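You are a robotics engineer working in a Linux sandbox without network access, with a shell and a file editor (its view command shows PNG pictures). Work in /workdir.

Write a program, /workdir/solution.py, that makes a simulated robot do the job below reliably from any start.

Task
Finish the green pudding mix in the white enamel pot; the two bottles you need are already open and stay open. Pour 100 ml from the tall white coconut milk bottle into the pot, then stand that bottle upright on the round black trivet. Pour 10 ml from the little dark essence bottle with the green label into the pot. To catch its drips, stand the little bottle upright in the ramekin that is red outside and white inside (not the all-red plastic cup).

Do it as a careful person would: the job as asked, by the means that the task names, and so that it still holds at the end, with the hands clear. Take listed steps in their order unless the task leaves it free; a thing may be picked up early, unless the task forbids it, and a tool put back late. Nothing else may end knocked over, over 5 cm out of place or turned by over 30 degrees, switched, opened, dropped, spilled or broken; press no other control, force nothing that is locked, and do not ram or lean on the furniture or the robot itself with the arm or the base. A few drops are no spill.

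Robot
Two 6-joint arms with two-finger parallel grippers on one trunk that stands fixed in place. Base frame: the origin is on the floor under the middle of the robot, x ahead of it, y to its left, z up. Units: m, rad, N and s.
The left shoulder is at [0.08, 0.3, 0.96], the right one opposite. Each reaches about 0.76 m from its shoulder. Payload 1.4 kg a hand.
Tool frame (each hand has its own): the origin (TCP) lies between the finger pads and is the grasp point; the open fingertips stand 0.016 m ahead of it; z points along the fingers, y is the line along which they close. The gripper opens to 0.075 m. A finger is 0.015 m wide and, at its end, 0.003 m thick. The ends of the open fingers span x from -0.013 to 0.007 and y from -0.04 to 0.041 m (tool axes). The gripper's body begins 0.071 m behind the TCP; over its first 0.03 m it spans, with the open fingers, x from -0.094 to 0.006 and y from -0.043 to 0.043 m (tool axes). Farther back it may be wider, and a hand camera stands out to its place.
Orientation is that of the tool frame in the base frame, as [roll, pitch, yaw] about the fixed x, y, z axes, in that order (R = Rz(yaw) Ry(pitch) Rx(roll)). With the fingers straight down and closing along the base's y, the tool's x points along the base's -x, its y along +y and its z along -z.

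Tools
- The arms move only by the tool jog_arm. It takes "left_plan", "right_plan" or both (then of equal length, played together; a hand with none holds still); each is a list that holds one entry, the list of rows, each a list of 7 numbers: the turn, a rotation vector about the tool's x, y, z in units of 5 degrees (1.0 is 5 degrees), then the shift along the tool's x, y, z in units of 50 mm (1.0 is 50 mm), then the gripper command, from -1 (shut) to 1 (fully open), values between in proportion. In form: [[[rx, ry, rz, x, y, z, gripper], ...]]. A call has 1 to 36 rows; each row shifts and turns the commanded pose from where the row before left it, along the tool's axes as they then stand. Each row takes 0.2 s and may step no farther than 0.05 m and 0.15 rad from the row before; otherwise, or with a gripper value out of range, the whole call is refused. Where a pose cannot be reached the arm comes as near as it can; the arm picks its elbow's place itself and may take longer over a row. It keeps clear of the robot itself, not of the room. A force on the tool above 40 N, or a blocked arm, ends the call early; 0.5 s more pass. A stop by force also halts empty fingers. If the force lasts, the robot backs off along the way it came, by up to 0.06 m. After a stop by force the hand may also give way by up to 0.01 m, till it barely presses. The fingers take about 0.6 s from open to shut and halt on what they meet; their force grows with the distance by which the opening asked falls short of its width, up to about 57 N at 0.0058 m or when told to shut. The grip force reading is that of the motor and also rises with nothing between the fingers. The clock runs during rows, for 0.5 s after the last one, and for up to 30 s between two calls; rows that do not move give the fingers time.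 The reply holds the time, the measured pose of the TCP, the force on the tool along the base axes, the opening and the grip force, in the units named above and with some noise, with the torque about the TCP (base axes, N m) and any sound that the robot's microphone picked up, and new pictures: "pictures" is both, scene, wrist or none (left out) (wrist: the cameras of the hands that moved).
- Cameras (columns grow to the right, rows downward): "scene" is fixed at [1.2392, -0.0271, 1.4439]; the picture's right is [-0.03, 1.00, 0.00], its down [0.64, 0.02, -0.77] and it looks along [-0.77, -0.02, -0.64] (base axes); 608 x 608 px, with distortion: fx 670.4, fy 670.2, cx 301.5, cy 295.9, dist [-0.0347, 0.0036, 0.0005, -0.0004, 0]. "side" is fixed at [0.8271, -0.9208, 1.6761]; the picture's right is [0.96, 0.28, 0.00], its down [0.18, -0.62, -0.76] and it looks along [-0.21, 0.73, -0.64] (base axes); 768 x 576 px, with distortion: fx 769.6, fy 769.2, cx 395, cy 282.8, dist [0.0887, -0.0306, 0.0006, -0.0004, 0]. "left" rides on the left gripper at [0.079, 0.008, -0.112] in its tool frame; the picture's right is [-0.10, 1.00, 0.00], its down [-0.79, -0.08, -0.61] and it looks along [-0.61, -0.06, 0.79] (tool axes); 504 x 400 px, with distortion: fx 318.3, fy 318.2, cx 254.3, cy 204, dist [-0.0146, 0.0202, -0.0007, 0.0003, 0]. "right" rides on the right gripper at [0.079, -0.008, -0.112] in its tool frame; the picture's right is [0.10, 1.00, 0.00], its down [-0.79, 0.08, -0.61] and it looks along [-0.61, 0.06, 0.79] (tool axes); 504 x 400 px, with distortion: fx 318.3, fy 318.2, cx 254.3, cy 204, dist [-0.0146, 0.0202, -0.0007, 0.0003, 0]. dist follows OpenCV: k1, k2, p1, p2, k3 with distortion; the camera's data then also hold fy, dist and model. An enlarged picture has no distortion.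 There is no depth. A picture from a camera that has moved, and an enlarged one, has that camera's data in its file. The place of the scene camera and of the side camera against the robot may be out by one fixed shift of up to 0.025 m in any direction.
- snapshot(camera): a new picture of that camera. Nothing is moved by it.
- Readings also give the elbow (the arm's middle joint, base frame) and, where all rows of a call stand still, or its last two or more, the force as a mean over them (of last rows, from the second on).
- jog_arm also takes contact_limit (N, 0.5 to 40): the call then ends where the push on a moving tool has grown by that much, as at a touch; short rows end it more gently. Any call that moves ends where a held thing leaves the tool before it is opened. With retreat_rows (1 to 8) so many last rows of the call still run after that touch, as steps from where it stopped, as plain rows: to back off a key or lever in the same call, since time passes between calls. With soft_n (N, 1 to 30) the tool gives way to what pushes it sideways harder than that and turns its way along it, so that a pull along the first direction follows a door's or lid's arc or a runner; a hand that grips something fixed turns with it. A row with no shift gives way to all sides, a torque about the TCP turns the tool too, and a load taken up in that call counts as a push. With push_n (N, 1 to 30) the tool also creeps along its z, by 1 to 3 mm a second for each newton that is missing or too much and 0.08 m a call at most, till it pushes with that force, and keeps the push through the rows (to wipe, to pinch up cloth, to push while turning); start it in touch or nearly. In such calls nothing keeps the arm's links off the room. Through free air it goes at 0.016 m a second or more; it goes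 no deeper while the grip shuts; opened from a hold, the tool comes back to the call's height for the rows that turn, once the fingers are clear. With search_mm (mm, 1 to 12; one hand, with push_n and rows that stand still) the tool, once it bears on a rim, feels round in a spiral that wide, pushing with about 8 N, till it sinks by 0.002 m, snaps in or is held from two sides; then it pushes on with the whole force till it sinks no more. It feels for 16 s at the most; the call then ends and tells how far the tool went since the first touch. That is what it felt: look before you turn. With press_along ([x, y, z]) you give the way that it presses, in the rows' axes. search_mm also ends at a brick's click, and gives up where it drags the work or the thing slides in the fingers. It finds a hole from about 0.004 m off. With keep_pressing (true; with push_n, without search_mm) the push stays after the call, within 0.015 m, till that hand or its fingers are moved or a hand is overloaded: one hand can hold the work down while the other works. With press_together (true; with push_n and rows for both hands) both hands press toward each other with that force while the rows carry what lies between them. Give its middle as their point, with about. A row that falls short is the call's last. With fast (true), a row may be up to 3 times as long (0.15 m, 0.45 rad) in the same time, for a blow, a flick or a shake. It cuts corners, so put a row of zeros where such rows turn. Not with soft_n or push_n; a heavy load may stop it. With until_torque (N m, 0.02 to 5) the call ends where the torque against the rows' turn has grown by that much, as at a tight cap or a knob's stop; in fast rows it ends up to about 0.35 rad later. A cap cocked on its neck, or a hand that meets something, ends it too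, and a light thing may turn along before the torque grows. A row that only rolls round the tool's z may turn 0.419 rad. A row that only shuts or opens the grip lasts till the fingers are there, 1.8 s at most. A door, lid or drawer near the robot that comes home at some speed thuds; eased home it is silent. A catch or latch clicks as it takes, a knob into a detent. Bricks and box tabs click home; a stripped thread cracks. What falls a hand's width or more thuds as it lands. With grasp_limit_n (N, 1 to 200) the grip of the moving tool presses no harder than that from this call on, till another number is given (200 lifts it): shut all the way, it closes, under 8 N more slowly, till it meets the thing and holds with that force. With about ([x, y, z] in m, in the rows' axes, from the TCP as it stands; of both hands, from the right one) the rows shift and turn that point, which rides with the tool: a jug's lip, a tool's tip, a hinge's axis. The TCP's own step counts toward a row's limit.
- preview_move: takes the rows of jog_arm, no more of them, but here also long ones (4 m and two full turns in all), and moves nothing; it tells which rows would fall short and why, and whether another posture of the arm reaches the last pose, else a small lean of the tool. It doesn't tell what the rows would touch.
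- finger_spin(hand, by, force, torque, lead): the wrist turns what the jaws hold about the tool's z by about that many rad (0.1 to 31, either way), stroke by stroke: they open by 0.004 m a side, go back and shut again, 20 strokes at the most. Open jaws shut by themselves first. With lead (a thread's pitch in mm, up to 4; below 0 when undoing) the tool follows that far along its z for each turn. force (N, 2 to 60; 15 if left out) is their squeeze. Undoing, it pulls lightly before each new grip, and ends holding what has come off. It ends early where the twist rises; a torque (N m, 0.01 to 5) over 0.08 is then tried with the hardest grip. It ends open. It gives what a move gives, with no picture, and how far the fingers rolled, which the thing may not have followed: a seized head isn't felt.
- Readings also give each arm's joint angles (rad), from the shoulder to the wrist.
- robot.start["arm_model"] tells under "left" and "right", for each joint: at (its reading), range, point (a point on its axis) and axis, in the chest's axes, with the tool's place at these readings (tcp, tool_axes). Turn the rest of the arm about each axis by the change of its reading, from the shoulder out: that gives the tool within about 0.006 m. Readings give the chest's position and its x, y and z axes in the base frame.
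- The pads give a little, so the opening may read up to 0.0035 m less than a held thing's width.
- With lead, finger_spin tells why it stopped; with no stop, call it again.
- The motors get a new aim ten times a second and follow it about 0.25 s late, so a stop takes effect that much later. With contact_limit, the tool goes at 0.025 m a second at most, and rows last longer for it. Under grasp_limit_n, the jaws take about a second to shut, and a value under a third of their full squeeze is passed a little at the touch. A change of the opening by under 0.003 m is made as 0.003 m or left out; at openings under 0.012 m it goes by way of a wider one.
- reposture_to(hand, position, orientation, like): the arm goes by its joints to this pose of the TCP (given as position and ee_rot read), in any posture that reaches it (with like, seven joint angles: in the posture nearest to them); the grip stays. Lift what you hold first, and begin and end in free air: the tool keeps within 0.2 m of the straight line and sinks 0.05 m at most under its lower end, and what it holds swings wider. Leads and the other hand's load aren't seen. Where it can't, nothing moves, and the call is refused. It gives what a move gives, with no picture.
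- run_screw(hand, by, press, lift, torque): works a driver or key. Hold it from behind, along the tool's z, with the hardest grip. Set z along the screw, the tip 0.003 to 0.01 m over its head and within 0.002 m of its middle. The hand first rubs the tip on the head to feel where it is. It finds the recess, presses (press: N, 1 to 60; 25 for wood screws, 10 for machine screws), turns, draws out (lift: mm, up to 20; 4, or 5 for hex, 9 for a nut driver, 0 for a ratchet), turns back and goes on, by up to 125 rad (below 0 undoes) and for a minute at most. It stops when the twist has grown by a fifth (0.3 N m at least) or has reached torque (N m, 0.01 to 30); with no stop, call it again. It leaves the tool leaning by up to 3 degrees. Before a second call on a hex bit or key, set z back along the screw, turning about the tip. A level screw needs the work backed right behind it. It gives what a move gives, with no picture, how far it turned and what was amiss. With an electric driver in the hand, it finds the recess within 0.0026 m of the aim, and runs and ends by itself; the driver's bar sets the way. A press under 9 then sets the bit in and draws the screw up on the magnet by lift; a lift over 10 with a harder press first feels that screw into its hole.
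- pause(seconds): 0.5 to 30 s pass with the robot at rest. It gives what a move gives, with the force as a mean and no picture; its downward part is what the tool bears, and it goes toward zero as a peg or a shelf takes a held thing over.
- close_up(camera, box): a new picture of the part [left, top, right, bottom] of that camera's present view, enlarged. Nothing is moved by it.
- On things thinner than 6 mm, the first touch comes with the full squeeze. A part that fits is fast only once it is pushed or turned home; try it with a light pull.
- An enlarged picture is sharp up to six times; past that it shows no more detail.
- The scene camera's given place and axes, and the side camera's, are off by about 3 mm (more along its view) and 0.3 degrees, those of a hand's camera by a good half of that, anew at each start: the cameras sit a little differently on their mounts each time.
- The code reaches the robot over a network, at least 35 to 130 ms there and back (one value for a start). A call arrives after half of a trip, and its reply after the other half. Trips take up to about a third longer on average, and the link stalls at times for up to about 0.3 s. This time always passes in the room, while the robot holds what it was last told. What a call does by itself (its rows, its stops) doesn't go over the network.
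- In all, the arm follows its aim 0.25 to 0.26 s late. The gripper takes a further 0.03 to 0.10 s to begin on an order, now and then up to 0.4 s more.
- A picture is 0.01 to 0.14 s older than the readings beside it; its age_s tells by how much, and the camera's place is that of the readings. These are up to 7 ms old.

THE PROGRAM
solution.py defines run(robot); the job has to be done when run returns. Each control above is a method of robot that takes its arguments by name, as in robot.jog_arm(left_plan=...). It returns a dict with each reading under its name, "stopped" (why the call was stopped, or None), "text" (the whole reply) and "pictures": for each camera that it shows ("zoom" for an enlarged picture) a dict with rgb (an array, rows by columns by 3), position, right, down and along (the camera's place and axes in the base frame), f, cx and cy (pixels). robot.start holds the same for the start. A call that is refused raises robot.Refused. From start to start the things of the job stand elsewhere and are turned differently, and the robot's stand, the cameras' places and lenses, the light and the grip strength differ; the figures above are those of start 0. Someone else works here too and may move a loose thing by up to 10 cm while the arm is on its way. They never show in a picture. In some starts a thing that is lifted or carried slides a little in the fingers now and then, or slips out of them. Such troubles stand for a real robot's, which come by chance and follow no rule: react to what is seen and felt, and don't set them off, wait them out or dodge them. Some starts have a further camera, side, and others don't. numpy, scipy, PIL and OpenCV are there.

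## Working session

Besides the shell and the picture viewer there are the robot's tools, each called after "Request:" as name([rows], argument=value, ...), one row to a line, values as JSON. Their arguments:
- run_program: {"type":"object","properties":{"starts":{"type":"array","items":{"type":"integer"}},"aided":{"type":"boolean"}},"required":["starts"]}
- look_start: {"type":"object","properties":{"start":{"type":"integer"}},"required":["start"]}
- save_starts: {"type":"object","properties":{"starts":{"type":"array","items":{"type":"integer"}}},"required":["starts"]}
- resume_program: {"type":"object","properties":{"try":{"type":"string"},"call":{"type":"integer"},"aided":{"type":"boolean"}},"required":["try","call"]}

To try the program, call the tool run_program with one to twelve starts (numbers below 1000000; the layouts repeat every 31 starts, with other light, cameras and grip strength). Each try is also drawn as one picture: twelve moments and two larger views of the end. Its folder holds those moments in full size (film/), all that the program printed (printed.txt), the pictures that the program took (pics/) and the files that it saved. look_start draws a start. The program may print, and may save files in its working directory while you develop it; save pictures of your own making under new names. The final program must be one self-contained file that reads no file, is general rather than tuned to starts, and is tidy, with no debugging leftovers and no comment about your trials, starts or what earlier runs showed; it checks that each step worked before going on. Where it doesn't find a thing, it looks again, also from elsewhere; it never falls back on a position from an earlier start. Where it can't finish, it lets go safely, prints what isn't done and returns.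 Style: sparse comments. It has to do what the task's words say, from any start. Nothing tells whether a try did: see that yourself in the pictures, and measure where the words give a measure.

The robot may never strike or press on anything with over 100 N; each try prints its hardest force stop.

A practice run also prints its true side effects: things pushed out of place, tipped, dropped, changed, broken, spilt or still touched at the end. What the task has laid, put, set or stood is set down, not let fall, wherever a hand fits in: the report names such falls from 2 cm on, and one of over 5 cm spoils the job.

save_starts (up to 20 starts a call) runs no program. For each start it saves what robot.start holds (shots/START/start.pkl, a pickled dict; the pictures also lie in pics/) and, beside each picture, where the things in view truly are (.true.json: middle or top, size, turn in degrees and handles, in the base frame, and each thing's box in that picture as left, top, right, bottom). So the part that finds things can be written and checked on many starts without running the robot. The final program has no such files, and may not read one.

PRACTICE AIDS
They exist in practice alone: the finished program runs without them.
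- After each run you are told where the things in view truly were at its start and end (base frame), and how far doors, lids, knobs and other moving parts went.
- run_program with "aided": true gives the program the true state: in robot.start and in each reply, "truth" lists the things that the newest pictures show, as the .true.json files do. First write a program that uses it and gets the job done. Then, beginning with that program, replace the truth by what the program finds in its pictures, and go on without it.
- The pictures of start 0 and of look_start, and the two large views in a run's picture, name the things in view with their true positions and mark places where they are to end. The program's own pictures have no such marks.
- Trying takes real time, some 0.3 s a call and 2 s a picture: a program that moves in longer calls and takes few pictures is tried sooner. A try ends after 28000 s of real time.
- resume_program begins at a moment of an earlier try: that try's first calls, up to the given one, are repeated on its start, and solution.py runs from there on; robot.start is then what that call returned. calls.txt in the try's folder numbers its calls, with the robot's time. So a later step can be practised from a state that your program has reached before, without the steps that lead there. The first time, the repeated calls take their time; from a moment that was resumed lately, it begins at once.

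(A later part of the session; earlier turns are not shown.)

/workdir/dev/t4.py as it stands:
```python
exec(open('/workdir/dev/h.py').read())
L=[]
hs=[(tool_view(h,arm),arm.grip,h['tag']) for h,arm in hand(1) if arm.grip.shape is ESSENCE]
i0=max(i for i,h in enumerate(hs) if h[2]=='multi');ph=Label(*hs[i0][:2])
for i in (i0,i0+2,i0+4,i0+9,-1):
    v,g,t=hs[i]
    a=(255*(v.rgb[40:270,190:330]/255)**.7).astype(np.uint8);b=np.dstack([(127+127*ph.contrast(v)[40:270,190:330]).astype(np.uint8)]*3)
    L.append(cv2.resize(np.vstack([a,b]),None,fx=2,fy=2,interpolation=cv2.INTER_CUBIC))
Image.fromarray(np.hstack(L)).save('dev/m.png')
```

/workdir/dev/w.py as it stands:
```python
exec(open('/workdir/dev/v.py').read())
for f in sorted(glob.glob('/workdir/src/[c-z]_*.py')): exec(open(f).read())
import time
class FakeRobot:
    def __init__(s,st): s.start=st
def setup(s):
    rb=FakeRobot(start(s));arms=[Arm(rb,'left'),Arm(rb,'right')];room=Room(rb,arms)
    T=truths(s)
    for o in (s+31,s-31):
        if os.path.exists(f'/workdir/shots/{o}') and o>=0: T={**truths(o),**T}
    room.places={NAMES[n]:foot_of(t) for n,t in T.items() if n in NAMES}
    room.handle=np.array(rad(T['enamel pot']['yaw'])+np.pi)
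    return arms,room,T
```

```bash
cd /workdir && cat src/e_plan.py src/f_gauge.py
```

```text
class Step(namedtuple("Step", "bottle millilitres margin holder floor leeway mass dips height ahead looks fullest capacity flow")):
    """One bottle's part of the job.

    Leeway is how far above the holder's floor the bottle may seem to land. Looks are offsets (back, up, dip)
    from the grasp. Capacity gives the millilitres that stay in the bottle at each of the tilts, running on
    below zero as the tilt is read some degrees out; what is over that runs out at flow times its square a second.
    """


TILTS = rad([60, 70, 75, 80, 85, 110])
STEPS = [
    Step(MILK, 100, 2.5, TRIVET, floor=0.018, leeway=0.04, mass=0.3, dips=rad([15, 10, 20, 5, 25]), height=0.113, ahead=0.003,
         looks=[(0.16, 0.03, rad(27)), (0.085, 0, 0), (0.052, 0, 0)],
         fullest=350, capacity=[502, 454, 403, 313, 208, -300], flow=0.006),
    Step(ESSENCE, 10, 0.5, RAMEKIN, floor=0.011, leeway=0.022, mass=0.08, dips=rad([30, 34, 38, 44]), height=0.046, ahead=0.008,
         looks=[(0.1, 0.03, rad(15)), (0.045, 0, 0), (0, 0, 0)],
         fullest=34, capacity=[52, 44, 37, 28, 18, -27], flow=0.11)]
REST_TILT, USUAL_TILT, FULL_TILT = rad([62, 87, 101])


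def shortfall(value, wanted):
    """0 from the wanted value on, 1 at none of it, and rising steeply below that."""
    return np.maximum(0, 1 - value / wanted) ** 2 - 50 * np.minimum(0, value / wanted)


def minimise(cost, low, high, count=300):
    """Samples within bounds, ever more closely round the best samples."""
    random = np.random.default_rng(0)
    x = random.uniform(low, high, (3 * count, len(low)))
    for spread in (0.15, 0.1, 0.06, 0.03, 0.015):
        best = x[np.argsort(cost(x))[:20]]
        x = np.vstack([best, best[random.integers(0, 20, count)] + random.normal(0, spread, (count, len(low))) * np.subtract(high, low)])
        x = np.clip(x, low, high)
    costs = cost(x)
    return x[costs.argmin()], costs.min()


def strain(room, arm, q, margin, grip=None, skip=(), gap=0.006):
    """How near joint angles bring the arm to its limits or to the things about; over 1 is too near."""
    return np.maximum(shortfall(margin, 0.12), shortfall(room.clearance(arm, q, grip, skip) - gap, 0.03))


def plan_heading(room, arm, grip, foot, offsets, skip):
    """The best heading of the fingers for taking or leaving a bottle by way of these offsets, and its cost."""
    aside = rad(np.arange(-80, 81, 4))
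    headings = bearing(foot - arm.kin.base) + aside
    cost = np.max([strain(room, arm, *arm.solve(*grip.pose(foot, headings, *offset)), skip=skip) for offset in offsets], 0)
    cost += 0.5 * aside ** 2
    return headings[cost.argmin()], cost.min()


def plan_pick(room, arm, grip, step):
    offsets = [*step.looks, (0, 0, 0), (0.015, 0.04, 0)]
    return plan_heading(room, arm, grip, room.places[step.bottle], offsets, [step.bottle])


def plan_place(room, arm, grip, foot, step):
    offsets = [(0, 0.06, 0), (0, 0, 0), (0.04, 0, 0), (0.07, 0.02, 0)]
    return plan_heading(room, arm, grip, foot, offsets, [step.bottle, step.holder])


def plan_pour(room, arm, grip, mass):
    """Joint angles from which a roll of the wrist alone pours into the pot, and their cost."""
    pot = room.places[POT]

    def postures(x):
        aside, dip, dx, dy, high, way = x.T
        tilts = np.array([REST_TILT, USUAL_TILT, FULL_TILT])[:, None]
        rolls = np.arccos(np.clip((np.cos(tilts) - np.sin(grip.dip) * np.sin(dip)) / (np.cos(grip.dip) * np.cos(dip)), -1, 1))
        rolls *= np.sign(way)
        R = tool_axes(bearing(pot - arm.kin.base) + aside, dip, rolls[1])
        mouth = pot + np.c_[dx, dy, POT.height + high] - 0.015 * R @ grip.axis
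        q, margin = arm.solve(mouth - R @ grip.point(grip.shape.height), R)
        q = q + np.multiply.outer(rolls - rolls[1], np.eye(6)[5] * arm.kin.sign)
        return q, np.minimum(margin - 0.02, arm.kin.high[5] - np.abs(q[2, :, 5]) + 0.03)

    def cost(x):
        q, margin = postures(x)
        aside, dip, dx, dy, high, _ = x.T
        return (strain(room, arm, q, margin, grip, [grip.shape], 0.022).max(0) + 0.6 * room.hidden_level(arm, q[0], grip) ** 2
                + 0.2 * aside ** 2 + 0.5 * (dip - grip.dip) ** 2 + (np.hypot(dx, dy) / 0.07) ** 4 + (high / 0.25) ** 2
                + ramp(arm.lag(q[0], grip, mass), 0.038, 0.054) ** 2)

    x, least = minimise(cost, [-1.2, -0.1, -0.06, -0.06, 0.02, -1], [1.2, 0.8, 0.06, 0.06, 0.17, 1], 150)
    return postures(x[None])[0][0, 0], least


def plan_travel(room, arm, goal, skip=()):
    """A curve of joint angles to the goal that rises or draws back where things are in the way."""
    t = np.linspace(0, 1, 21)[:, None]
    blend = np.hstack([(1 - t) ** 3, 3 * t * (1 - t) ** 2, 3 * t * t * (1 - t), t ** 3])
    ends = np.array([arm.q, goal])
    p, R = arm.pose(ends)
    gaps = room.clearance(arm, ends, arm.grip, skip)
    wanted = np.minimum(0.055, np.minimum(gaps[0] + 0.25 * t, gaps[1] + 0.25 * (1 - t)))[:, 0]

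    def paths(x):
        up, back = x[:, :2, None], x[:, 2:, None]
        bends, margin = arm.solve(p + up * UP - back * level(bearing(p - arm.kin.base)), R)
        return blend @ np.stack([arm.q + 0 * bends[:, 0], bends[:, 0], bends[:, 1], goal + 0 * bends[:, 0]], 1), margin.min(1)

    def cost(x):
        path, margin = paths(x)
        lack = (wanted - room.clearance(arm, path, arm.grip, skip)).max(1)
        return shortfall(0.04 - lack, 0.04) + shortfall(margin + 0.3, 0.3) + 0.3 * norm(x, axis=1)

    x, least = minimise(cost, [0, 0, -0.1, -0.1], [0.35, 0.35, 0.3, 0.3], 40)
    if least > 1.2:
        raise Trouble("there is no clear way for the %s arm" % arm.side)
    return paths(x[None])[0][0]


class Window:
    """A stretch of the pot's far wall, watched in close-ups of one camera."""

    PITCH = 0.0001
    HEIGHTS = np.arange(0.03, 0.066, PITCH)
    SECTOR = 16

    def __init__(self, room, camera, angle):
        self.room, self.camera = room, camera
        angles = angle + rad(np.arange(-24, 24, 0.25))
        self.points = wall(room.places[POT], room.cameras[camera], angles, self.HEIGHTS).swapaxes(0, 1)
        self.heights, self.doubts = self.edge()

    def edge(self):
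        """For each sector the height at which the green of the mix gives way to the enamel, and its doubt."""
        view = self.room.view(self.camera, self.points.mean((0, 1)), 0.085)
        uv = view.project(self.points)
        sectors = (-1, self.SECTOR, len(self.HEIGHTS))
        colours = view.sample(view.log, uv).reshape(*sectors, 3)
        usable = (view.shows(uv).reshape(sectors) & (colours.max(-1) < np.log(265))).all(1)
        slopes = ndimage.gaussian_filter1d((colours[..., 2] - colours[..., 1]).mean(1), 5, 1, order=1)
        slopes = slopes * ndimage.minimum_filter1d(usable, 41, 1, mode="constant")
        rows = 1 + slopes[:, 1:-1].argmax(1)
        a, b, c = (slopes[np.arange(len(rows)), rows + i] for i in (-1, 0, 1))
        noise = np.median(np.abs(slopes[slopes != 0])) + 1e-4 if slopes.any() else np.inf
        heights = self.HEIGHTS[rows] + self.PITCH * (c - a) / (2 * (2 * b - a - c) + 1e-12)
        return heights, np.where(np.minimum(a, c) > 4 * noise, 0.0005 * noise / np.maximum(b, 1e-9), np.inf)


class Gauge:
    """Measures what has come into the pot by how far the edge of the mix has climbed its far wall."""

    ML_PER_METRE = 1e6 * np.pi * 0.0967 ** 2

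    def __init__(self, room):
        windows = [Window(room, camera, angle) for camera in room.cameras for angle in rad([-46, 0, 46])]
        self.windows = [window for window in windows if np.isfinite(window.doubts).sum() > 2]

    def read(self):
        """Millilitres added since the gauge was set, and their doubt."""
        amounts, weights = [], []
        for window in self.windows:
            heights, doubts = window.edge()
            amounts += list((heights - window.heights) * self.ML_PER_METRE)
            weights += list(1 / (0.25 + (doubts ** 2 + window.doubts ** 2) * self.ML_PER_METRE ** 2))
        amounts, weights = np.array(amounts), np.array(weights)
        if (weights > 0).sum() < 4:
            return 0.0, np.inf
        amount = weighted_median(amounts, weights)
        scatter = 0.3 + 1.5 * weighted_median(np.abs(amounts - amount), weights)
        for _ in range(4):
            trust = weights / (1 + ((amounts - amount) / (2 * scatter)) ** 2) ** 2
            amount = np.average(amounts, weights=trust)
        return amount, scatter * norm(trust) / trust.sum()


def weighted_median(values, weights):
    order = np.argsort(values)
    return values[order[np.searchsorted(np.cumsum(weights[order]), weights.sum() / 2)]]


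class Dose:
    """Keeps count of what a bottle has given, and works out the tilt for its next go."""

    HOLD = 2.0

    def __init__(self, step):
        self.step, self.content, self.poured, self.guessed = step, step.fullest, 0.0, False

    def holds(self, tilt):
        return np.interp(tilt, TILTS, self.step.capacity)

    def excess(self, wanted):
        """How much has to stand above the lip for the wanted amount to run out in one go."""
        return (wanted + np.sqrt(wanted ** 2 + 4 * wanted / (self.step.flow * (self.HOLD + 1)))) / 2

    def done(self):
        return self.poured > self.step.millilitres - self.step.margin

    def wanted(self):
        whole, missing = self.step.millilitres, self.step.millilitres - self.poured
        return missing if missing < 0.15 * whole else min(0.7 * missing, 0.4 * whole)

    def tilt(self):
        return np.interp(self.content - self.excess(self.wanted()), self.step.capacity[::-1], TILTS[::-1])

    def book(self, tilt, poured, doubt):
        gain = max(poured - self.poured, 0.0)
        self.content, self.poured = self.holds(tilt) + self.excess(gain + doubt) - gain, poured
```

```bash
cd /workdir && cat src/g_job.py; cat dev/wrap.py
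```

```text
class Sightings:
    """A standing thing as one hand's camera sees it from several poses; these also show how the hand is truly turned."""

    def __init__(self, arm, shape, foot):
        self.arm, self.shape, self.foot, self.seen = arm, shape, foot, []
        self.mark = 0.9 * shape.height
        self.expected = foot[2] + self.mark

    def look(self, span, rise):
        arm, shape = self.arm, self.shape
        view = arm.look()
        # White edges fade against the wall, so from near by that bottle's width doesn't tell its distance.
        ranging = not (self.seen and shape is MILK)
        spread = 0.03 if ranging else 0.0005, 0.03, 0.02, 0.02 if self.seen else 0.08
        hits = shape.search(view, self.foot, (span * ranging, span, rise), spread)
        if not hits or hits[0][0] < 0.2:
            return False
        _, foot, axis = hits[0]
        p, R = arm.pose()
        mark = foot + axis * self.mark
        ray, far = unit(mark - view.eye), norm(mark - view.eye)
        across = unit(np.cross(ray, axis))
        frame = np.array([across, np.cross(ray, across), ray])
        weights = 1 / (0.001 + far * np.array([0.006, 0.008, 0.04 if ranging else 1]))
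        self.seen.append((p, arm.kin.pose(arm.q)[1], (mark - p) @ R, axis @ R, weights[:, None] * frame, frame))
        x = optimize.least_squares(self.misfit, np.r_[turn_of(arm.bias), mark], loss="soft_l1", x_scale=0.01).x
        arm.bias = turn(x[:3])
        mark = p + arm.pose()[1] @ self.seen[-1][2]
        self.foot = mark + ray * ((x[3:] - mark) @ ray) - UP * self.mark
        return True

    def misfit(self, x):
        bias, mark = turn(x[:3]), x[3:]
        errors = [x[:3] / 0.05, [(mark[2] - self.expected) / 0.012]]
        for p, R, point, axis, weighted, frame in self.seen:
            errors += [weighted @ (p + R @ bias @ point - mark), frame @ (R @ bias @ axis - UP) / [0.015, 0.06, 0.06]]
        return np.concatenate(errors)


class Cook:
    def __init__(self, robot):
        self.arms = [Arm(robot, "left"), Arm(robot, "right")]
        self.room = Room(robot, self.arms)
        self.doses = {step.bottle: Dose(step) for step in STEPS}
        self.stood = set()

    def travel(self, arm, q, tolerance=1.0):
        skip = [arm.grip.shape] if arm.grip else []
        arm.follow(plan_travel(self.room, arm, q, skip)[1:])
        arm.settle(q, tolerance)

    def park(self, arm):
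        heading = np.sign(arm.kin.base[1]) * rad(40)
        p = arm.kin.base + 0.29 * level(heading) + 0.09 * UP
        if norm(arm.pose()[0] - p) > 0.04:
            self.travel(arm, arm.solve(p, tool_axes(heading, arm.grip.dip if arm.grip else rad(45)))[0])

    def survey(self):
        for arm in self.arms:
            self.park(arm)
        self.locate(POT)
        self.room.level_cameras()
        self.room.update()

    def locate(self, shape):
        """Where a thing stands now. If it doesn't show, the arms get out of the way, and then look themselves."""
        room = self.room
        if not room.update([shape]):
            for arm in self.arms:
                self.park(arm)
            if not room.update([shape]):
                room.places.pop(shape, None)
                if not room.update([shape]) and not any(self.scan(arm, shape) for arm in self.arms if not arm.grip):
                    raise Trouble("the %s is nowhere to be seen" % shape.name)
        return room.places[shape]

    def scan(self, arm, shape):
        """Looks over the table with a hand's camera."""
        room = self.room
        for out, dip in ((0.36, 58), (0.32, 85)):
            for heading in -np.sign(arm.kin.base[1]) * rad([15, 55]):
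                self.travel(arm, arm.solve(arm.kin.base + out * level(heading) + 0.07 * UP, tool_axes(heading, rad(dip)))[0])
                hits = shape.search(arm.look(), room.MIDDLE, (0.45, 0.45, 0), (0.05, 0.05, 0.04, 0.05))
                for score, foot, _ in hits[:1]:
                    sightings = Sightings(arm, shape, np.r_[foot[:2], TABLE])
                    if score > shape.sure and room.vacant(shape, foot) and sightings.look(0.07, 0.04):
                        room.places[shape] = np.r_[sightings.foot[:2], TABLE]
                        self.park(arm)
                        return True
        self.park(arm)
        return False

    def choose(self, step):
        """The arm and the grip that suit taking, pouring and leaving the bottle best."""
        options = []
        for arm in self.arms:
            for dip in step.dips:
                grip = Grip(step.bottle, dip, step.height, step.ahead)
                cost = abs(dip - step.dips[0]) + 2 * plan_pick(self.room, arm, grip, step)[1]
                cost += plan_place(self.room, arm, grip, self.room.places[step.holder] + UP * step.floor, step)[1]
                if cost < 6:
                    options.append((cost + plan_pour(self.room, arm, grip, step.mass)[1], arm, grip))
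        if not options:
            raise Trouble("no arm can get at the %s" % step.bottle.name)
        return min(options, key=lambda option: option[0])[1:]

    def pick(self, step):
        for _ in range(6):
            for shape in (step.holder, step.bottle):
                self.locate(shape)
            self.room.refine(step.bottle)
            arm, grip = self.choose(step)
            for other in self.arms:
                if other is not arm:
                    self.park(other)
            if self.grasp(arm, grip, step):
                p = arm.pose()[0]
                arm.line(p + 0.085 * (UP - 0.25 * level(bearing(p - arm.kin.base))), pace=0.3, mass=step.mass)
                arm.weigh()
                return arm
        raise Trouble("the %s could not be grasped" % step.bottle.name)

    def grasp(self, arm, grip, step):
        """Closes in on the bottle, looking again at each stage, and shuts the fingers on it."""
        room, bottle = self.room, step.bottle
        planned, heading = room.places[bottle], plan_pick(room, arm, grip, step)[0]
        self.travel(arm, arm.solve(*grip.pose(planned, heading, *step.looks[0]))[0])
        in_sight = bottle in room.update()
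        if norm(room.places[bottle] - planned) > 0.015:
            return False
        sightings = Sightings(arm, bottle, planned)
        if not sightings.look(0.06, 0.03):
            room.mistakes.setdefault(bottle, []).append((room.places.pop(bottle), 0.03))
            return False
        if not in_sight and norm((sightings.foot - planned)[:2]) > 0.03:
            room.places[bottle] = np.r_[sightings.foot[:2], planned[2]]
        room.align(bottle, sightings.foot)
        heading = plan_pick(room, arm, grip, step)[0]
        for tries, look in enumerate(step.looks[1:] + 2 * step.looks[-1:]):
            p, R = grip.pose(sightings.foot, heading, *look)
            if tries >= len(step.looks) - 1 and abs((p - arm.pose()[0]) @ R[:, 1]) < 0.002:
                break
            arm.line(p, R, 0.003, pace=0.7)
            if not sightings.look(0.012, 0.012):
                self.back_off(arm)
                return False
        room.align(bottle, sightings.foot)
        arm.line(*grip.pose(sightings.foot, heading), 0.004, pace=0.4)
        arm.set_opening(0.0)
        if abs(arm.width + 0.002 - 2 * bottle.radius) > 0.005:
            arm.set_opening(arm.OPEN)
            self.back_off(arm)
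            return False
        p, R = arm.pose()
        dip = np.arcsin(-R[2, 2])
        ahead = (sightings.foot - p) @ level(bearing(R[:, 2])) / np.cos(dip)
        arm.grip = Grip(bottle, dip, p[2] - ahead * np.sin(dip) - sightings.foot[2], ahead)
        arm.droop = sightings.foot[2] - planned[2]
        return True

    def back_off(self, arm):
        p, R = arm.pose()
        arm.line(p - 0.045 * R[:, 2], pace=0.4)
        arm.line(p - 0.08 * R[:, 2] + 0.025 * UP)

    def pour(self, arm, dose):
        room = self.room
        for _ in range(4):
            pot = self.locate(POT)
            rest, cost = plan_pour(room, arm, arm.grip, arm.mass)
            if cost > 3:
                raise Trouble("the pot is out of reach")
            self.travel(arm, rest, 0.012)
            if room.update([POT]) and norm(room.places[POT] - pot) < 0.01 and self.measure_out(arm, dose):
                return
        raise Trouble("the level in the pot can't be watched")

    def roll_to(self, arm, tilt, **how):
        """Rolls the wrist alone until the bottle has this tilt, and returns the tilt that it then has."""
        path = arm.q + np.outer(np.sign(arm.q[5]) * np.linspace(0.3, 2.05, 50) - arm.q[5], np.eye(6)[5])
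        q = arm.goal.copy()
        q[5] = np.interp(tilt, np.maximum.accumulate(arm.tilt(path)), path[:, 5])
        arm.follow(q, **how)
        return arm.tilt()

    def measure_out(self, arm, dose):
        """Pours in short goes, each a share of what is missing, and reads the level after each has settled."""
        self.roll_to(arm, REST_TILT + rad(6))
        self.roll_to(arm, REST_TILT, free=False)
        gauge, before, mass = Gauge(self.room), dose.poured, arm.mass
        for _ in range(20):
            tilt = dose.tilt()
            try:
                tilt = self.roll_to(arm, tilt, pace=0.7, wait=dose.HOLD, mass=max(0, mass - (dose.poured - before) / 1000))
            finally:
                if arm.grip:
                    self.roll_to(arm, REST_TILT, wait=3.0, free=False)
                    amount, doubt = gauge.read()
                    legible = doubt < 0.1 * dose.step.millilitres and before + amount > dose.poured - 3
                    if legible:
                        dose.book(tilt, before + amount, doubt)
                    elif dose.poured > dose.step.margin:
                        dose.book(tilt, dose.poured + dose.wanted(), 0.0)
                        dose.guessed = True
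            if dose.done() or not legible:
                return dose.done()
        raise Trouble("no more runs out of the %s" % dose.step.bottle.name)

    def place(self, arm, step):
        room = self.room
        for _ in range(5):
            self.locate(step.holder)
            foot = room.refine(step.holder) + UP * step.floor
            heading = self.hover(arm, step, foot)
            room.update([step.holder])
            if norm((room.places[step.holder] - foot)[:2]) < 0.008 and self.set_down(arm, step, foot, heading):
                return
        raise Trouble("the %s does not go down at the %s" % (step.bottle.name, step.holder.name))

    def hover(self, arm, step, foot):
        heading, cost = plan_place(self.room, arm, arm.grip, foot, step)
        if cost > 3:
            raise Trouble("the place for the %s is out of reach" % step.bottle.name)
        self.travel(arm, arm.solve(*arm.grip.pose(foot, heading, up=0.06 + max(arm.droop, 0)))[0], 0.004)
        return heading

    def set_down(self, arm, step, foot, heading):
        """Lowers the bottle till it stands and lets go; comes up again if it meets something too soon, or nothing."""
        grip, mass, floor = arm.grip, arm.mass, foot + UP * arm.droop

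        def lower(up, **how):
            arm.line(*grip.pose(floor, heading, up=up), free=False, **how)
            return arm.held()[0][2] - floor[2]

        lower(0.015, pace=0.5)
        for up in np.arange(-0.002, -0.04, -0.007):
            high = lower(up, pace=0.12, mass=0.0)
            if high > up + 0.006:
                break
        if not up + 0.006 < high < step.leeway:
            arm.line(*grip.pose(floor, heading, up=0.07), pace=0.5, mass=mass)
            return False
        lower(high - 0.002, pace=0.5)
        self.room.places[grip.shape] = np.r_[arm.held()[0][:2], foot[2]]
        arm.grip = None
        arm.set_opening(min(arm.OPEN, 2 * grip.shape.radius + 0.016))
        self.back_off(arm)
        arm.opening = arm.OPEN
        return True

    def recover(self, arm):
        if arm.grip:
            arm.line(arm.pose()[0] + 0.08 * UP, pace=0.5)
        else:
            arm.set_opening(arm.OPEN)
            self.back_off(arm)

    def stands(self, step):
        """Whether the bottle is seen upright at its holder."""
        room = self.room
        room.update([step.holder])
        room.find(step.bottle, [room.view(camera) for camera in room.cameras])
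        return norm((room.places[step.bottle] - room.places[step.holder])[:2]) < step.holder.radius - 0.8 * step.bottle.radius

    def do(self, step):
        dose, upset = self.doses[step.bottle], None
        for _ in range(8):
            try:
                if upset:
                    arm, upset = upset.arm, None
                    self.recover(arm)
                arm = next((arm for arm in self.arms if arm.grip), None) or self.pick(step)
                if not dose.done():
                    self.pour(arm, dose)
                self.place(arm, step)
                self.park(arm)
            except Upset as error:
                upset = error
                continue
            if self.stands(step):
                self.stood.add(step.bottle)
                return
        raise Trouble(upset or "the %s does not stay at the %s" % (step.bottle.name, step.holder.name))

    def let_go(self):
        """Stands a bottle that is still in a hand back where it came from, and clears the hands away."""
        for arm in self.arms:
            for step in STEPS:
                if arm.grip and arm.grip.shape is step.bottle:
                    foot = self.room.places[step.bottle]
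                    self.set_down(arm, step, foot, self.hover(arm, step, foot))
            self.park(arm)

    def undone(self):
        for step in STEPS:
            dose = self.doses[step.bottle]
            if abs(dose.poured - step.millilitres) > 0.1 * step.millilitres or dose.guessed:
                yield "about %.0f ml were poured from the %s, for %d" % (dose.poured, step.bottle.name, step.millilitres)
            if step.bottle not in self.stood:
                yield "the %s is not seen standing at the %s" % (step.bottle.name, step.holder.name)


def run(robot):
    cook = Cook(robot)
    try:
        cook.survey()
        for step in STEPS:
            cook.do(step)
    except (Trouble, robot.Refused) as trouble:
        print("Stopped:", trouble)
        try:
            cook.let_go()
        except (Trouble, robot.Refused) as trouble:
            print("Could not clear the hands:", trouble)
    for line in cook.undone():
        print("Not done:", line)


# ---- practice logging ----
import time as _time, traceback as _tb
np.set_printoptions(precision=3, suppress=True, linewidth=200)
_LOG=open('log.txt','w');_T={};_S={'t':0,'n':0,'pic':0}
_NAMES={'coconut milk bottle':MILK,'pandan essence bottle':ESSENCE,'enamel pot':POT,'ramekin':RAMEKIN,'trivet':TRIVET,'fluted pudding mould':MOULD}
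def _log(*a): print('[%d %.0fs p%d]'%(_S['n'],_S['t'],_S['pic']),*a,file=_LOG,flush=True)
def _note(r):
    _S['t']=r.get('time_s',_S['t']);_S['pic']+=len(r.get('pictures') or {})
    for t in r.get('truth') or []:
        if t['name'] in _NAMES and 'centre' in t: _T[_NAMES[t['name']]]=t
def _foot(sh):
    t=_T.get(sh)
    if not t: return np.full(3,np.nan)
    p=np.array(t['centre'],float);p[2]=t['foot_top_z'][0]
    return p+(0.024*level(np.array(rad(t['yaw']))) if sh is POT else 0)
mm=lambda v:(np.asarray(v)*1000).round(1)
class _Robot:
    def __init__(s,r): s.r=r;s.start=r.start;s.Refused=r.Refused;_note(r.start)
    def __getattr__(s,n):
        def f(**k):
            r=getattr(s.r,n)(**k);_S['n']+=1;_note(r)
            odd=[l for l in r['text'].split('\n') if any(w in l for w in('reach','sound','hear','short','thud','near as'))]
            if r.get('stopped') or odd: _log('!!',r.get('stopped'),odd)
            return r
        return f
def _wrap(cls,name,after):
    f=getattr(cls,name)
    def g(s,*a,**k):
        r=f(s,*a,**k)
        try: after(s,r,*a,**k)
        except Exception: _log(_tb.format_exc())
        return r
    setattr(cls,name,g)
_wrap(Room,'find',lambda s,r,sh,v:_log('find',sh.name,r,*((s.places[sh],'err',mm(s.places[sh]-_foot(sh))) if sh in s.places else ()),*(('handle',np.degrees(s.handle).round(),(_T[POT]['yaw']+180)%360) if sh is POT and POT in _T and s.handle is not None else ())))
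_wrap(Room,'candidates',lambda s,r,sh,v:_log('  cand',sh.name,[('%.2f'%c[0],*c[1][:2].round(3).tolist()) for c in r[:3]]))
_wrap(Room,'inspect',lambda s,r,sh,*a:_log('  inspect',sh.name,{c:('%.2f'%h[0],mm(h[1]-_foot(sh)).tolist()) for c,h in r.items()}))
_wrap(Room,'align',lambda s,r,sh,f:_log('align',sh.name,mm(f-_foot(sh))))
_wrap(Room,'refine',lambda s,r,sh:_log('refine',sh.name,'err',mm(r-_foot(sh))))
_wrap(Cook,'recover',lambda s,r,arm:_log('recovered',arm.side))
_wrap(Cook,'choose',lambda s,r,st:_log('choose',r[0].side,np.degrees(r[1].dip).round()))
def _fol(s,r,path,*a,**k):
    g=np.atleast_2d(path)[-1];_log('  follow',s.side[0],k,'lag',mm(norm(s.aim[0]-s.kin.pose(s.q)[0])),'p',s.pose()[0],'err',mm(s.pose()[0]-s.pose(g)[0]),'dq',mm(s.q-g),'trim',mm(s.trim),'q3 %.2f'%s.q[2])
_wrap(Arm,'follow',_fol)
_wrap(Arm,'weigh',lambda s,r:_log('weigh %.3f'%s.mass,mm(s.trim)))
_wrap(Arm,'set_opening',lambda s,r,o:_log('opening',o,s.width))
def _look(s,r,*a):
    p,R=s.arm.pose();_log('look',s.shape.name,r,'score %.2f'%_S.get('score',0),'tool',mm((s.foot+UP*.0-p)@R),'err',mm(s.foot-_foot(s.shape)),'bias',np.degrees(turn_of(s.arm.bias)).round(1))
_wrap(Sightings,'look',_look)
_wrap(Shape,'search',lambda s,r,*a,**k:_S.update(score=r[0][0] if r else 0))
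def _held(c,tag):
    for arm in c.arms:
        if arm.grip:
            v=c.room.view('scene');sh=arm.grip.shape;t=_T.get(sh);f,a=arm.held()
            if t: _log('held',tag,sh.name,'centre err(tool)',mm((np.array(t['centre'])-f-a*sh.height/2)@arm.pose()[1]),'tilt',t['tilt'],np.degrees(np.arccos(a[2])).round(1),'w',arm.width)
def _grasp(s,r,arm,grip,st):
    _log('grasp',r,arm.grip and (np.degrees(arm.grip.dip).round(1),mm(arm.grip[2:])));_held(s,'grasp')
_wrap(Cook,'grasp',_grasp)
_wrap(Cook,'pick',lambda s,r,st:_held(s,'lifted'))
_wrap(Cook,'roll_to',lambda s,r,arm,tilt,**k:_log('roll %.1f -> %.2f'%(np.degrees(tilt),np.degrees(r))) if tilt>REST_TILT+.11 else None)
_wrap(Cook,'measure_out',lambda s,r,*a:_held(s,'poured'))
_wrap(Cook,'set_down',lambda s,r,arm,st,foot,h:_log('set_down',r,'droop',mm(arm.droop)))
_wrap(Cook,'stands',lambda s,r,st:_log('stands',r,'true offset',mm(_foot(st.bottle)-_foot(st.holder)),'tilt',_T.get(st.bottle,{}).get('tilt')))
_wrap(Cook,'hover',lambda s,r,*a:_held(s,'hover'))
_wrap(Window,'edge',lambda s,r:(_log('  window',s.camera,np.isfinite(r[1]).sum(),mm(np.median(r[0])),mm(np.median(r[1])*30)),_W.append((_S['pic'],s.camera,s.points[::8,::40],s.room.cameras[s.camera].eye.copy(),s.room.places[POT].copy(),[a.balls(a.q,a.grip) for a in s.room.arms],_S.get('go',0)))))
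_W=[]
def _read(s,r): _log('GAUGE %.2f +- %.2f'%r);_S['go']=_S.get('go',0)+1
_wrap(Gauge,'read',_read)
_wrap(Gauge,'__init__',lambda s,r,room:(_log('GAUGE set',len(s.windows)),_S.update(go=_S.get('go',0)+1)))
_plan_pour=plan_pour
def plan_pour(room,arm,grip,mass):
    r=_plan_pour(room,arm,grip,mass)
    if arm.grip: _log('pour plan',r[0],'cost %.2f hidden %.2f'%(r[1],room.hidden_level(arm,r[0],grip)),'mouth',mm(arm.held(r[0])[0]+arm.held(r[0])[1]*grip.shape.height-room.places[POT]))
    return r
_run=run;_cook=[]
_wrap(Cook,'__init__',lambda s,r,rb:_cook.append(s))
def run(robot):
    import pickle
    try: _run(_Robot(robot))
    except Exception: print(_tb.format_exc()[-700:]);_log(_tb.format_exc())
    pickle.dump(_W,open('windows.pkl','wb'))
    print('poured',[round(float(v.poured),1) for v in _cook[0].doses.values()],'stood',len(_cook[0].stood),'t',_S['t'],'pics',_S['pic'])
```

```bash
cd /workdir && cat dev/x_hand.py dev/h.py dev/t3.py dev/fake.py dev/sum.py; ls runs | tail -30
```

```text
_H=[]
def _shot(c,tag):
    import pickle
    for arm in c.arms:
        if arm.grip:
            rb=arm.robot;pic=rb.snapshot(camera=arm.side)['pictures'][arm.side];n=_S['pic']
            rb.snapshot(camera='scene')
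            _H.append(dict(tag=tag,side=arm.side,pic=pic,q=arm.q.copy(),bias=arm.bias.copy(),shape=arm.grip.shape.name,grip=tuple(arm.grip[1:]),width=arm.width,truth=_T.get(arm.grip.shape),t=arm.time,call=_S['n']))
            pickle.dump(_H,open('hand.pkl','wb'))
def _multi(s,r,arm,grip,st):
    if not r: return
    _shot(s,'grasp')
    if st.bottle in _S.setdefault('multi',[]): return
    _S['multi'].append(st.bottle)
    g=arm.grip;foot,_=arm.held();heading=bearing(arm.pose()[1][:,2])
    for back,up,dip in ((0.003,0.004,12),(-0.003,0.001,24),(0,0,0)):
        p,R=g.pose(foot,heading,back,up,rad(dip))
        if arm.solve(p,R)[1]<0.0 and dip: continue
        arm.grip=None;arm.set_opening(arm.OPEN);arm.line(p,R,0.004,pace=0.5);arm.set_opening(0.0)
        p,R=arm.pose();dip=np.arcsin(-R[2,2]);ahead=(foot-p)@level(bearing(R[:,2]))/np.cos(dip)
        arm.grip=Grip(g.shape,dip,p[2]-ahead*np.sin(dip)-foot[2],ahead);_shot(s,'multi')
_wrap(Cook,'grasp',_multi)
_wrap(Cook,'pick',lambda s,r,st:_shot(s,'lifted'))
_wrap(Cook,'hover',lambda s,r,*a:_shot(s,'hover'))
_wrap(Gauge,'__init__',lambda s,r,room:_shot(_cook[0],'rest'))
_wrap(Gauge,'read',lambda s,r:_shot(_cook[0],'pulse'))
exec(open('/workdir/dev/w.py').read())
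import pickle
np.set_printoptions(precision=1,suppress=True,linewidth=200)
SH={s.name:s for s in THINGS}
def hand(s,run='018'):
    H=pickle.load(open(f'/workdir/runs/{run}_start{s}/hand.pkl','rb'));arms=setup(s%31)[0]
    for h in H:
        arm=arms[h['side']=='right'];arm.q,arm.bias,arm.width=h['q'],h['bias'],h['width'];arm.grip=Grip(SH[h['shape']],*h['grip'])
        yield h,arm
def tool_view(h,arm,mask=True):
    v=View(h['pic'])
    if mask: v=arm.mounted(v);p,R=arm.pose()
    else: p,R=arm.kin.pose(arm.q)
    v.eye,v.axes=(v.eye-p)@R,v.axes@R
    return v
exec(open('/workdir/dev/h.py').read())
U=np.array([57.3,1000,1000,1000,57.3])
for s in map(int,sys.argv[2:]):
    ph=None;last=None;cs=[]
    for h,arm in hand(s):
        g=arm.grip
        if g.shape is not (MILK if sys.argv[1]=='m' else ESSENCE): continue
        v=tool_view(h,arm)
        if h['tag'] in('multi','grasp'): ph=Label(v,g);last=0;continue
        t=time.time();r=ph.track(v);t=time.time()-t
        c=unit(ph.sample(v,ph.contrast(v),ph.x))@unit(ph.pattern);cs.append(c)
        d=(ph.x-np.r_[g[1:],0,0])*U
        if h['tag']=='hover' or np.abs(d-last).max()>2 or not r: print(s,'%-6s'%h['tag'],np.array(g[1:])*U[:3],'diff',d,'%.2f'%c,bool(r),'true tilt %d'%h['truth']['tilt'] if h['tag'] in('hover','lifted') else '','t%.1f'%t)
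        last=d
    print('   min match %.2f'%min(cs))
# dry run: ideal kinematic robot, start pictures only; checks for python errors
exec(open('/workdir/dev/u.py').read())
os.makedirs('/tmp/fk',exist_ok=True);os.chdir('/tmp/fk')
exec(open('/workdir/solution.py').read())
class Fake:
    class Refused(Exception): pass
    def __init__(s,n):
        s.start=start(n);s.t=0;s.P={k:(np.array(s.start[k+'_position']),Rotation.from_euler('xyz',s.start[k+'_ee_rot']).as_matrix()) for k in('left','right')};s.w={'left':.075,'right':.075}
    def jog_arm(s,pictures=None,**k):
        (key,plan),=k.items();side=key[:-5];p,R=s.P[side];assert len(plan[0])<=36
        for r in np.array(plan[0]):
            assert norm(r[:3])*rad(5)<=.15 and norm(r[3:6])<=1 and abs(r[6])<=1
            p=p+R@r[3:6]*.05;R=R@turn(r[:3]*rad(5));s.t+=.2
        s.P[side]=p,R;s.t+=.5;w=max((r[6]+1)/2*.075,.065 if len(_cook[0].stood)==0 else .034)
        arm=[a for a in _cook[0].arms if a.side==side][0];q=arm.kin.solve(p,R)[0];p,R=arm.kin.pose(q+arm.mass*arm.sag(q,arm.grip)-arm.FRICTION*arm.way)
        return {side+'_position':p,side+'_ee_rot':Rotation.from_matrix(R).as_euler('xyz'),side+'_width':w,'time_s':s.t,'stopped':None,'text':'','pictures':{side:s.start['pictures'][side]} if pictures else {}}
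    def snapshot(s,camera): return {'pictures':{camera:s.start['pictures'][camera]},'text':''}
    def close_up(s,camera,box):
        c=dict(s.start['pictures'][camera]);v=View(c);k=608/(box[2]-box[0]);c.pop('dist');c.pop('fy')
        c.update(rgb=cv2.resize(v.rgb[box[1]:box[3],box[0]:box[2]],(608,608),interpolation=cv2.INTER_CUBIC).clip(0,255),f=c['f']*k,cx=(c['cx']+.5-box[0])*k-.5,cy=(c['cy']+.5-box[1])*k-.5)
        return {'pictures':{'zoom':c},'text':''}
Sightings.look=lambda s,*a:True
def rd(s):
    _S['a']=_S.get('a',0)+.25;return _S['a']*(100 if not _cook[0].stood else 10),.1
def ini(s,room): _S['a']=0
Gauge.read=rd;Gauge.__init__=ini
for n in map(int,sys.argv[1:]):
    _cook.clear();print(n,end=' ');run(Fake(n))
import sys,re,glob
# compact view of run logs: python dev/sum.py 014 [tags regex] [starts]
run=sys.argv[1];pat=sys.argv[2] if len(sys.argv)>2 else 'pulses';only=sys.argv[3:]
for f in sorted(glob.glob(f'/workdir/runs/{run}_start*/log.txt'),key=lambda f:int(re.findall(r'start(\d+)',f)[0])):
    s=re.findall(r'start(\d+)',f)[0]
    if only and s not in only: continue
    L=[re.sub(r'^\[(\d+) \d+s p\d+\]',r'\1',l.rstrip()) for l in open(f)]
    if pat=='pulses':
        o=''
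        for l in L:
            if 'GAUGE set' in l: o+='\n   '
            elif m:=re.search(r'roll \S+ -> (\S+)',l): o+=' %.1f:'%float(m[1])
            elif m:=re.search(r'GAUGE (\S+)',l): o+='%.1f'%float(m[1])
        print('==',s,o)
    else:
        print('==',s)
        for l in L:
            if re.search(pat,l): print('  ',re.sub(r' +',' ',re.sub(r'np.float64|bottle | dq.*|centre ','',l))[:170])
009_start5
010_start5
011_start0
011_start13
011_start14
011_start3
011_start7
012_start13
012_start14
012_start7
013_start14
014_start1
014_start10
014_start12
014_start14
014_start22
014_start23
014_start4
014_start7
015_start12
016_start12
017_start12
018_start0
018_start1
018_start10
018_start12
018_start13
018_start14
018_start15
018_start23
```

```bash
cd /workdir && sed 's/np.abs(d-last).max()>2/True/' dev/t3.py > dev/t4.py && python dev/t4.py e 0 1 12 | cut -c1-110; python dev/t4.py m 0 13 | cut -c1-110
```

```text
0 lifted [32.  29.1 14.2] diff [-3.6 18.7 -0.1  0.1 -0.5] 0.92 True true tilt 5 t0.6
0 rest   [32.  29.1 14.2] diff [-2.2 17.8  1.2  0.1 -0.2] 0.85 True  t0.4
0 pulse  [32.  29.1 14.2] diff [-2.2 17.4  3.3 -2.   9.7] 0.85 True  t0.4
0 pulse  [32.  29.1 14.2] diff [-1.8 17.   3.4 -2.4 10.1] 0.84 True  t0.4
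0 pulse  [32.  29.1 14.2] diff [-1.6 16.8  3.7 -2.6 10.2] 0.84 True  t0.5
0 pulse  [32.  29.1 14.2] diff [-1.6 16.9  3.4 -2.4 10.2] 0.84 True  t0.5
0 pulse  [32.  29.1 14.2] diff [-1.6 17.   3.3 -2.6 10.3] 0.84 True  t0.4
0 pulse  [32.  29.1 14.2] diff [-1.8 16.4  3.6 -2.2 10. ] 0.84 True  t0.4
0 pulse  [32.  29.1 14.2] diff [-1.6 16.7  3.7 -2.1 10.3] 0.84 True  t0.4
0 pulse  [32.  29.1 14.2] diff [-1.8 16.9  3.5 -2.4 10.3] 0.84 True  t0.5
0 hover  [32.  29.1 14.2] diff [-6.  23.2  0.2 -0.3  2.3] 0.90 True true tilt 6 t0.5
   min match 0.84
1 lifted [34.  47.   7.4] diff [ 0.  -0.5 -0.   0.3 -0.3] 0.99 True true tilt 1 t0.0
1 rest   [34.  47.   7.4] diff [ 0.7  3.1  0.9 -0.4  2.1] 0.87 True  t0.4
1 pulse  [34.  47.   7.4] diff [ 0.7  2.8  0.8 -0.3  2. ] 0.87 True  t0.0
1 pulse  [34.  47.   7.4] diff [ 0.6  3.1  1.  -0.2  1.6] 0.87 True  t0.0
1 pulse  [34.  47.   7.4] diff [ 0.5  3.   0.9 -0.3  1.8] 0.87 True  t0.0
1 pulse  [34.  47.   7.4] diff [ 2.5  5.2  4.1 -0.9  2.7] 0.88 True  t0.4
1 pulse  [34.  47.   7.4] diff [ 2.8  5.2  3.8 -0.9  2.9] 0.89 True  t0.0
1 pulse  [34.  47.   7.4] diff [ 2.7  5.3  4.  -1.   2.9] 0.89 True  t0.0
1 pulse  [34.  47.   7.4] diff [ 2.5  5.5  3.5 -1.   3. ] 0.89 True  t0.0
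1 pulse  [34.  47.   7.4] diff [ 2.7  5.3  3.7 -0.8  2.8] 0.89 True  t0.0
1 hover  [34.  47.   7.4] diff [ 2.7  4.9  4.1 -1.   2.6] 0.89 True true tilt 3 t0.0
   min match 0.87
12 lifted [30.2 44.2  8.8] diff [ 0.2 -0.3  0.4 -0.   0.1] 0.98 True true tilt 1 t0.0
12 rest   [30.2 44.2  8.8] diff [ 0.2 -0.6  0.7  0.2 -0.7] 0.94 True  t0.0
12 pulse  [30.2 44.2  8.8] diff [ 0.4 -0.7  0.7  0.3 -1.1] 0.94 True  t0.0
12 pulse  [30.2 44.2  8.8] diff [ 0.5 -0.7  1.1  0.4 -1.5] 0.94 True  t0.0
12 pulse  [30.2 44.2  8.8] diff [ 0.3 -0.4  0.5  0.4 -1.4] 0.93 True  t0.0
12 pulse  [30.2 44.2  8.8] diff [ 0.6 -0.5  0.9  0.7 -1.9] 0.94 True  t0.0
12 pulse  [30.2 44.2  8.8] diff [ 0.6 -0.6  0.8  0.7 -1.8] 0.94 True  t0.0
12 pulse  [30.2 44.2  8.8] diff [ 0.5 -0.9  0.7  0.8 -1.8] 0.93 True  t0.0
12 pulse  [30.2 44.2  8.8] diff [ 0.7 -0.4  0.3  0.8 -2.8] 0.94 True  t0.0
12 pulse  [30.2 44.2  8.8] diff [ 0.8 -0.5  0.2  1.1 -3.1] 0.93 True  t0.0
12 pulse  [30.2 44.2  8.8] diff [ 1.  -0.7  0.3  1.2 -3.7] 0.93 True  t0.0
12 hover  [30.2 44.2  8.8] diff [ 0.6  0.1 -0.3  0.9 -3. ] 0.96 True true tilt 2 t0.0
   min match 0.93
0 lifted [ 10.2 109.7   3.6] diff [-0.2  0.2 -0.1 -0.3 -0.3] 1.00 True true tilt 1 t0.0
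0 rest   [ 10.2 109.7   3.6] diff [ 0.9  2.1 -0.2  0.1 -3.7] 0.95 True  t0.0
0 pulse  [ 10.2 109.7   3.6] diff [ 3.9  2.2  0.4  0.3 -5.2] 0.92 True  t0.0
0 pulse  [ 10.2 109.7   3.6] diff [ 3.7  2.1  0.3  0.4 -5.2] 0.92 True  t0.0
0 pulse  [ 10.2 109.7   3.6] diff [ 3.9  2.   0.4  0.1 -5.3] 0.92 True  t0.0
0 pulse  [ 10.2 109.7   3.6] diff [ 3.8  1.8  0.5  0.8 -5.2] 0.92 True  t0.0
0 pulse  [ 10.2 109.7   3.6] diff [ 7.2  2.1  1.1  0.6 -5.2] 0.92 True  t0.0
0 hover  [ 10.2 109.7   3.6] diff [ 7.7  1.5  0.9  0.6 -5.2] 0.92 True true tilt 7 t0.0
   min match 0.92
13 lifted [  4.5 114.    3.4] diff [ 0.1 -0.2  0.2 -0.6  0.2] 0.99 True true tilt 1 t0.0
13 rest   [  4.5 114.    3.4] diff [-1.6  1.5  0.1  0.9 -1.9] 0.87 True  t0.0
13 pulse  [  4.5 114.    3.4] diff [-1.6  1.3  0.3  0.9 -2.1] 0.87 True  t0.0
13 pulse  [  4.5 114.    3.4] diff [-1.8  1.6  0.   0.7 -2.4] 0.87 True  t0.0
13 pulse  [  4.5 114.    3.4] diff [-1.9  1.6  0.1  1.  -2.1] 0.87 True  t0.0
13 pulse  [  4.5 114.    3.4] diff [-2.   1.2  0.   0.9 -2.5] 0.87 True  t0.0
13 pulse  [  4.5 114.    3.4] diff [-2.   1.5  0.1  1.1 -2.4] 0.87 True  t0.0
13 hover  [  4.5 114.    3.4] diff [ 0.3 -0.4  0.  -0.3 -0.1] 0.97 True true tilt 1 t0.0
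   min match 0.87
```

```bash
cd /workdir && grep -n "choose\|grasp\|!!\|recover\|opening\|weigh\|look ess" runs/018_start0/log.txt | sed -n 1,60p | cut -c1-190
```

```text
24:[14 7s p16] choose right 10.0
46:[24 28s p21] opening 0.0 0.0663
47:[24 28s p21] grasp True (np.float64(10.1), array([113.2,   2.8]))
48:[25 28s p22] held grasp milk bottle centre err(tool) [ 6.2 -6.8  3.3] tilt 0 0.1 w 0.0663
49:[28 31s p24] opening 0.075 0.0749
52:[31 35s p24] opening 0.0 0.0663
53:[34 37s p26] opening 0.075 0.0749
56:[37 42s p26] opening 0.0 0.066
57:[40 43s p28] opening 0.075 0.0749
61:[44 50s p28] opening 0.0 0.0663
63:[47 54s p30] weigh 0.278 [  1.4 -14.6  -3.4   3.5  -2.2  -2.5]
143:[131 131s p95] opening 0.075 0.0749
159:[144 137s p105] choose right 30.0
173:[148 149s p108] look essence bottle True score 0.59 tool [ 41.3   5.5 161.1] err [-2.  13.2  9.3] bias [ 0.3  1.  -0.3]
176:[150 152s p109] look essence bottle True score 0.52 tool [38.5 -1.2 74.4] err [-2.7  9.9 11. ] bias [ 0.5  0.9 -0.2]
178:[152 154s p110] look essence bottle True score 0.55 tool [41.6  2.6 30.5] err [-3.9 10.2 10.5] bias [ 0.2  1.  -0.4]
180:[154 157s p111] look essence bottle True score 0.51 tool [39.2  2.7 30.3] err [-5.9 11.  10.2] bias [-0.1  1.1 -0.6]
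183:[157 160s p112] look essence bottle True score 0.51 tool [40.8  0.7 29.4] err [-6.6 11.1 11. ] bias [-0.4  1.1 -0.8]
186:[159 163s p112] opening 0.0 0.0333
187:[159 163s p112] grasp True (np.float64(31.0), array([39.7, 10.8]))
188:[160 163s p113] held grasp essence bottle centre err(tool) [  3.4 -12.8  -3.8] tilt 0 0.1 w 0.0333
189:[163 165s p115] opening 0.075 0.0749
191:[165 169s p115] opening 0.0 0.0333
192:[168 170s p117] opening 0.075 0.0746
194:[170 174s p117] opening 0.0 0.0333
195:[173 176s p119] opening 0.075 0.0749
199:[177 183s p119] opening 0.0 0.0333
201:[180 186s p121] weigh 0.081 [-0.5 -5.6 -1.6  1.4 -2.  -2.2]
303:[286 289s p202] opening 0.051000000000000004 0.0508
```

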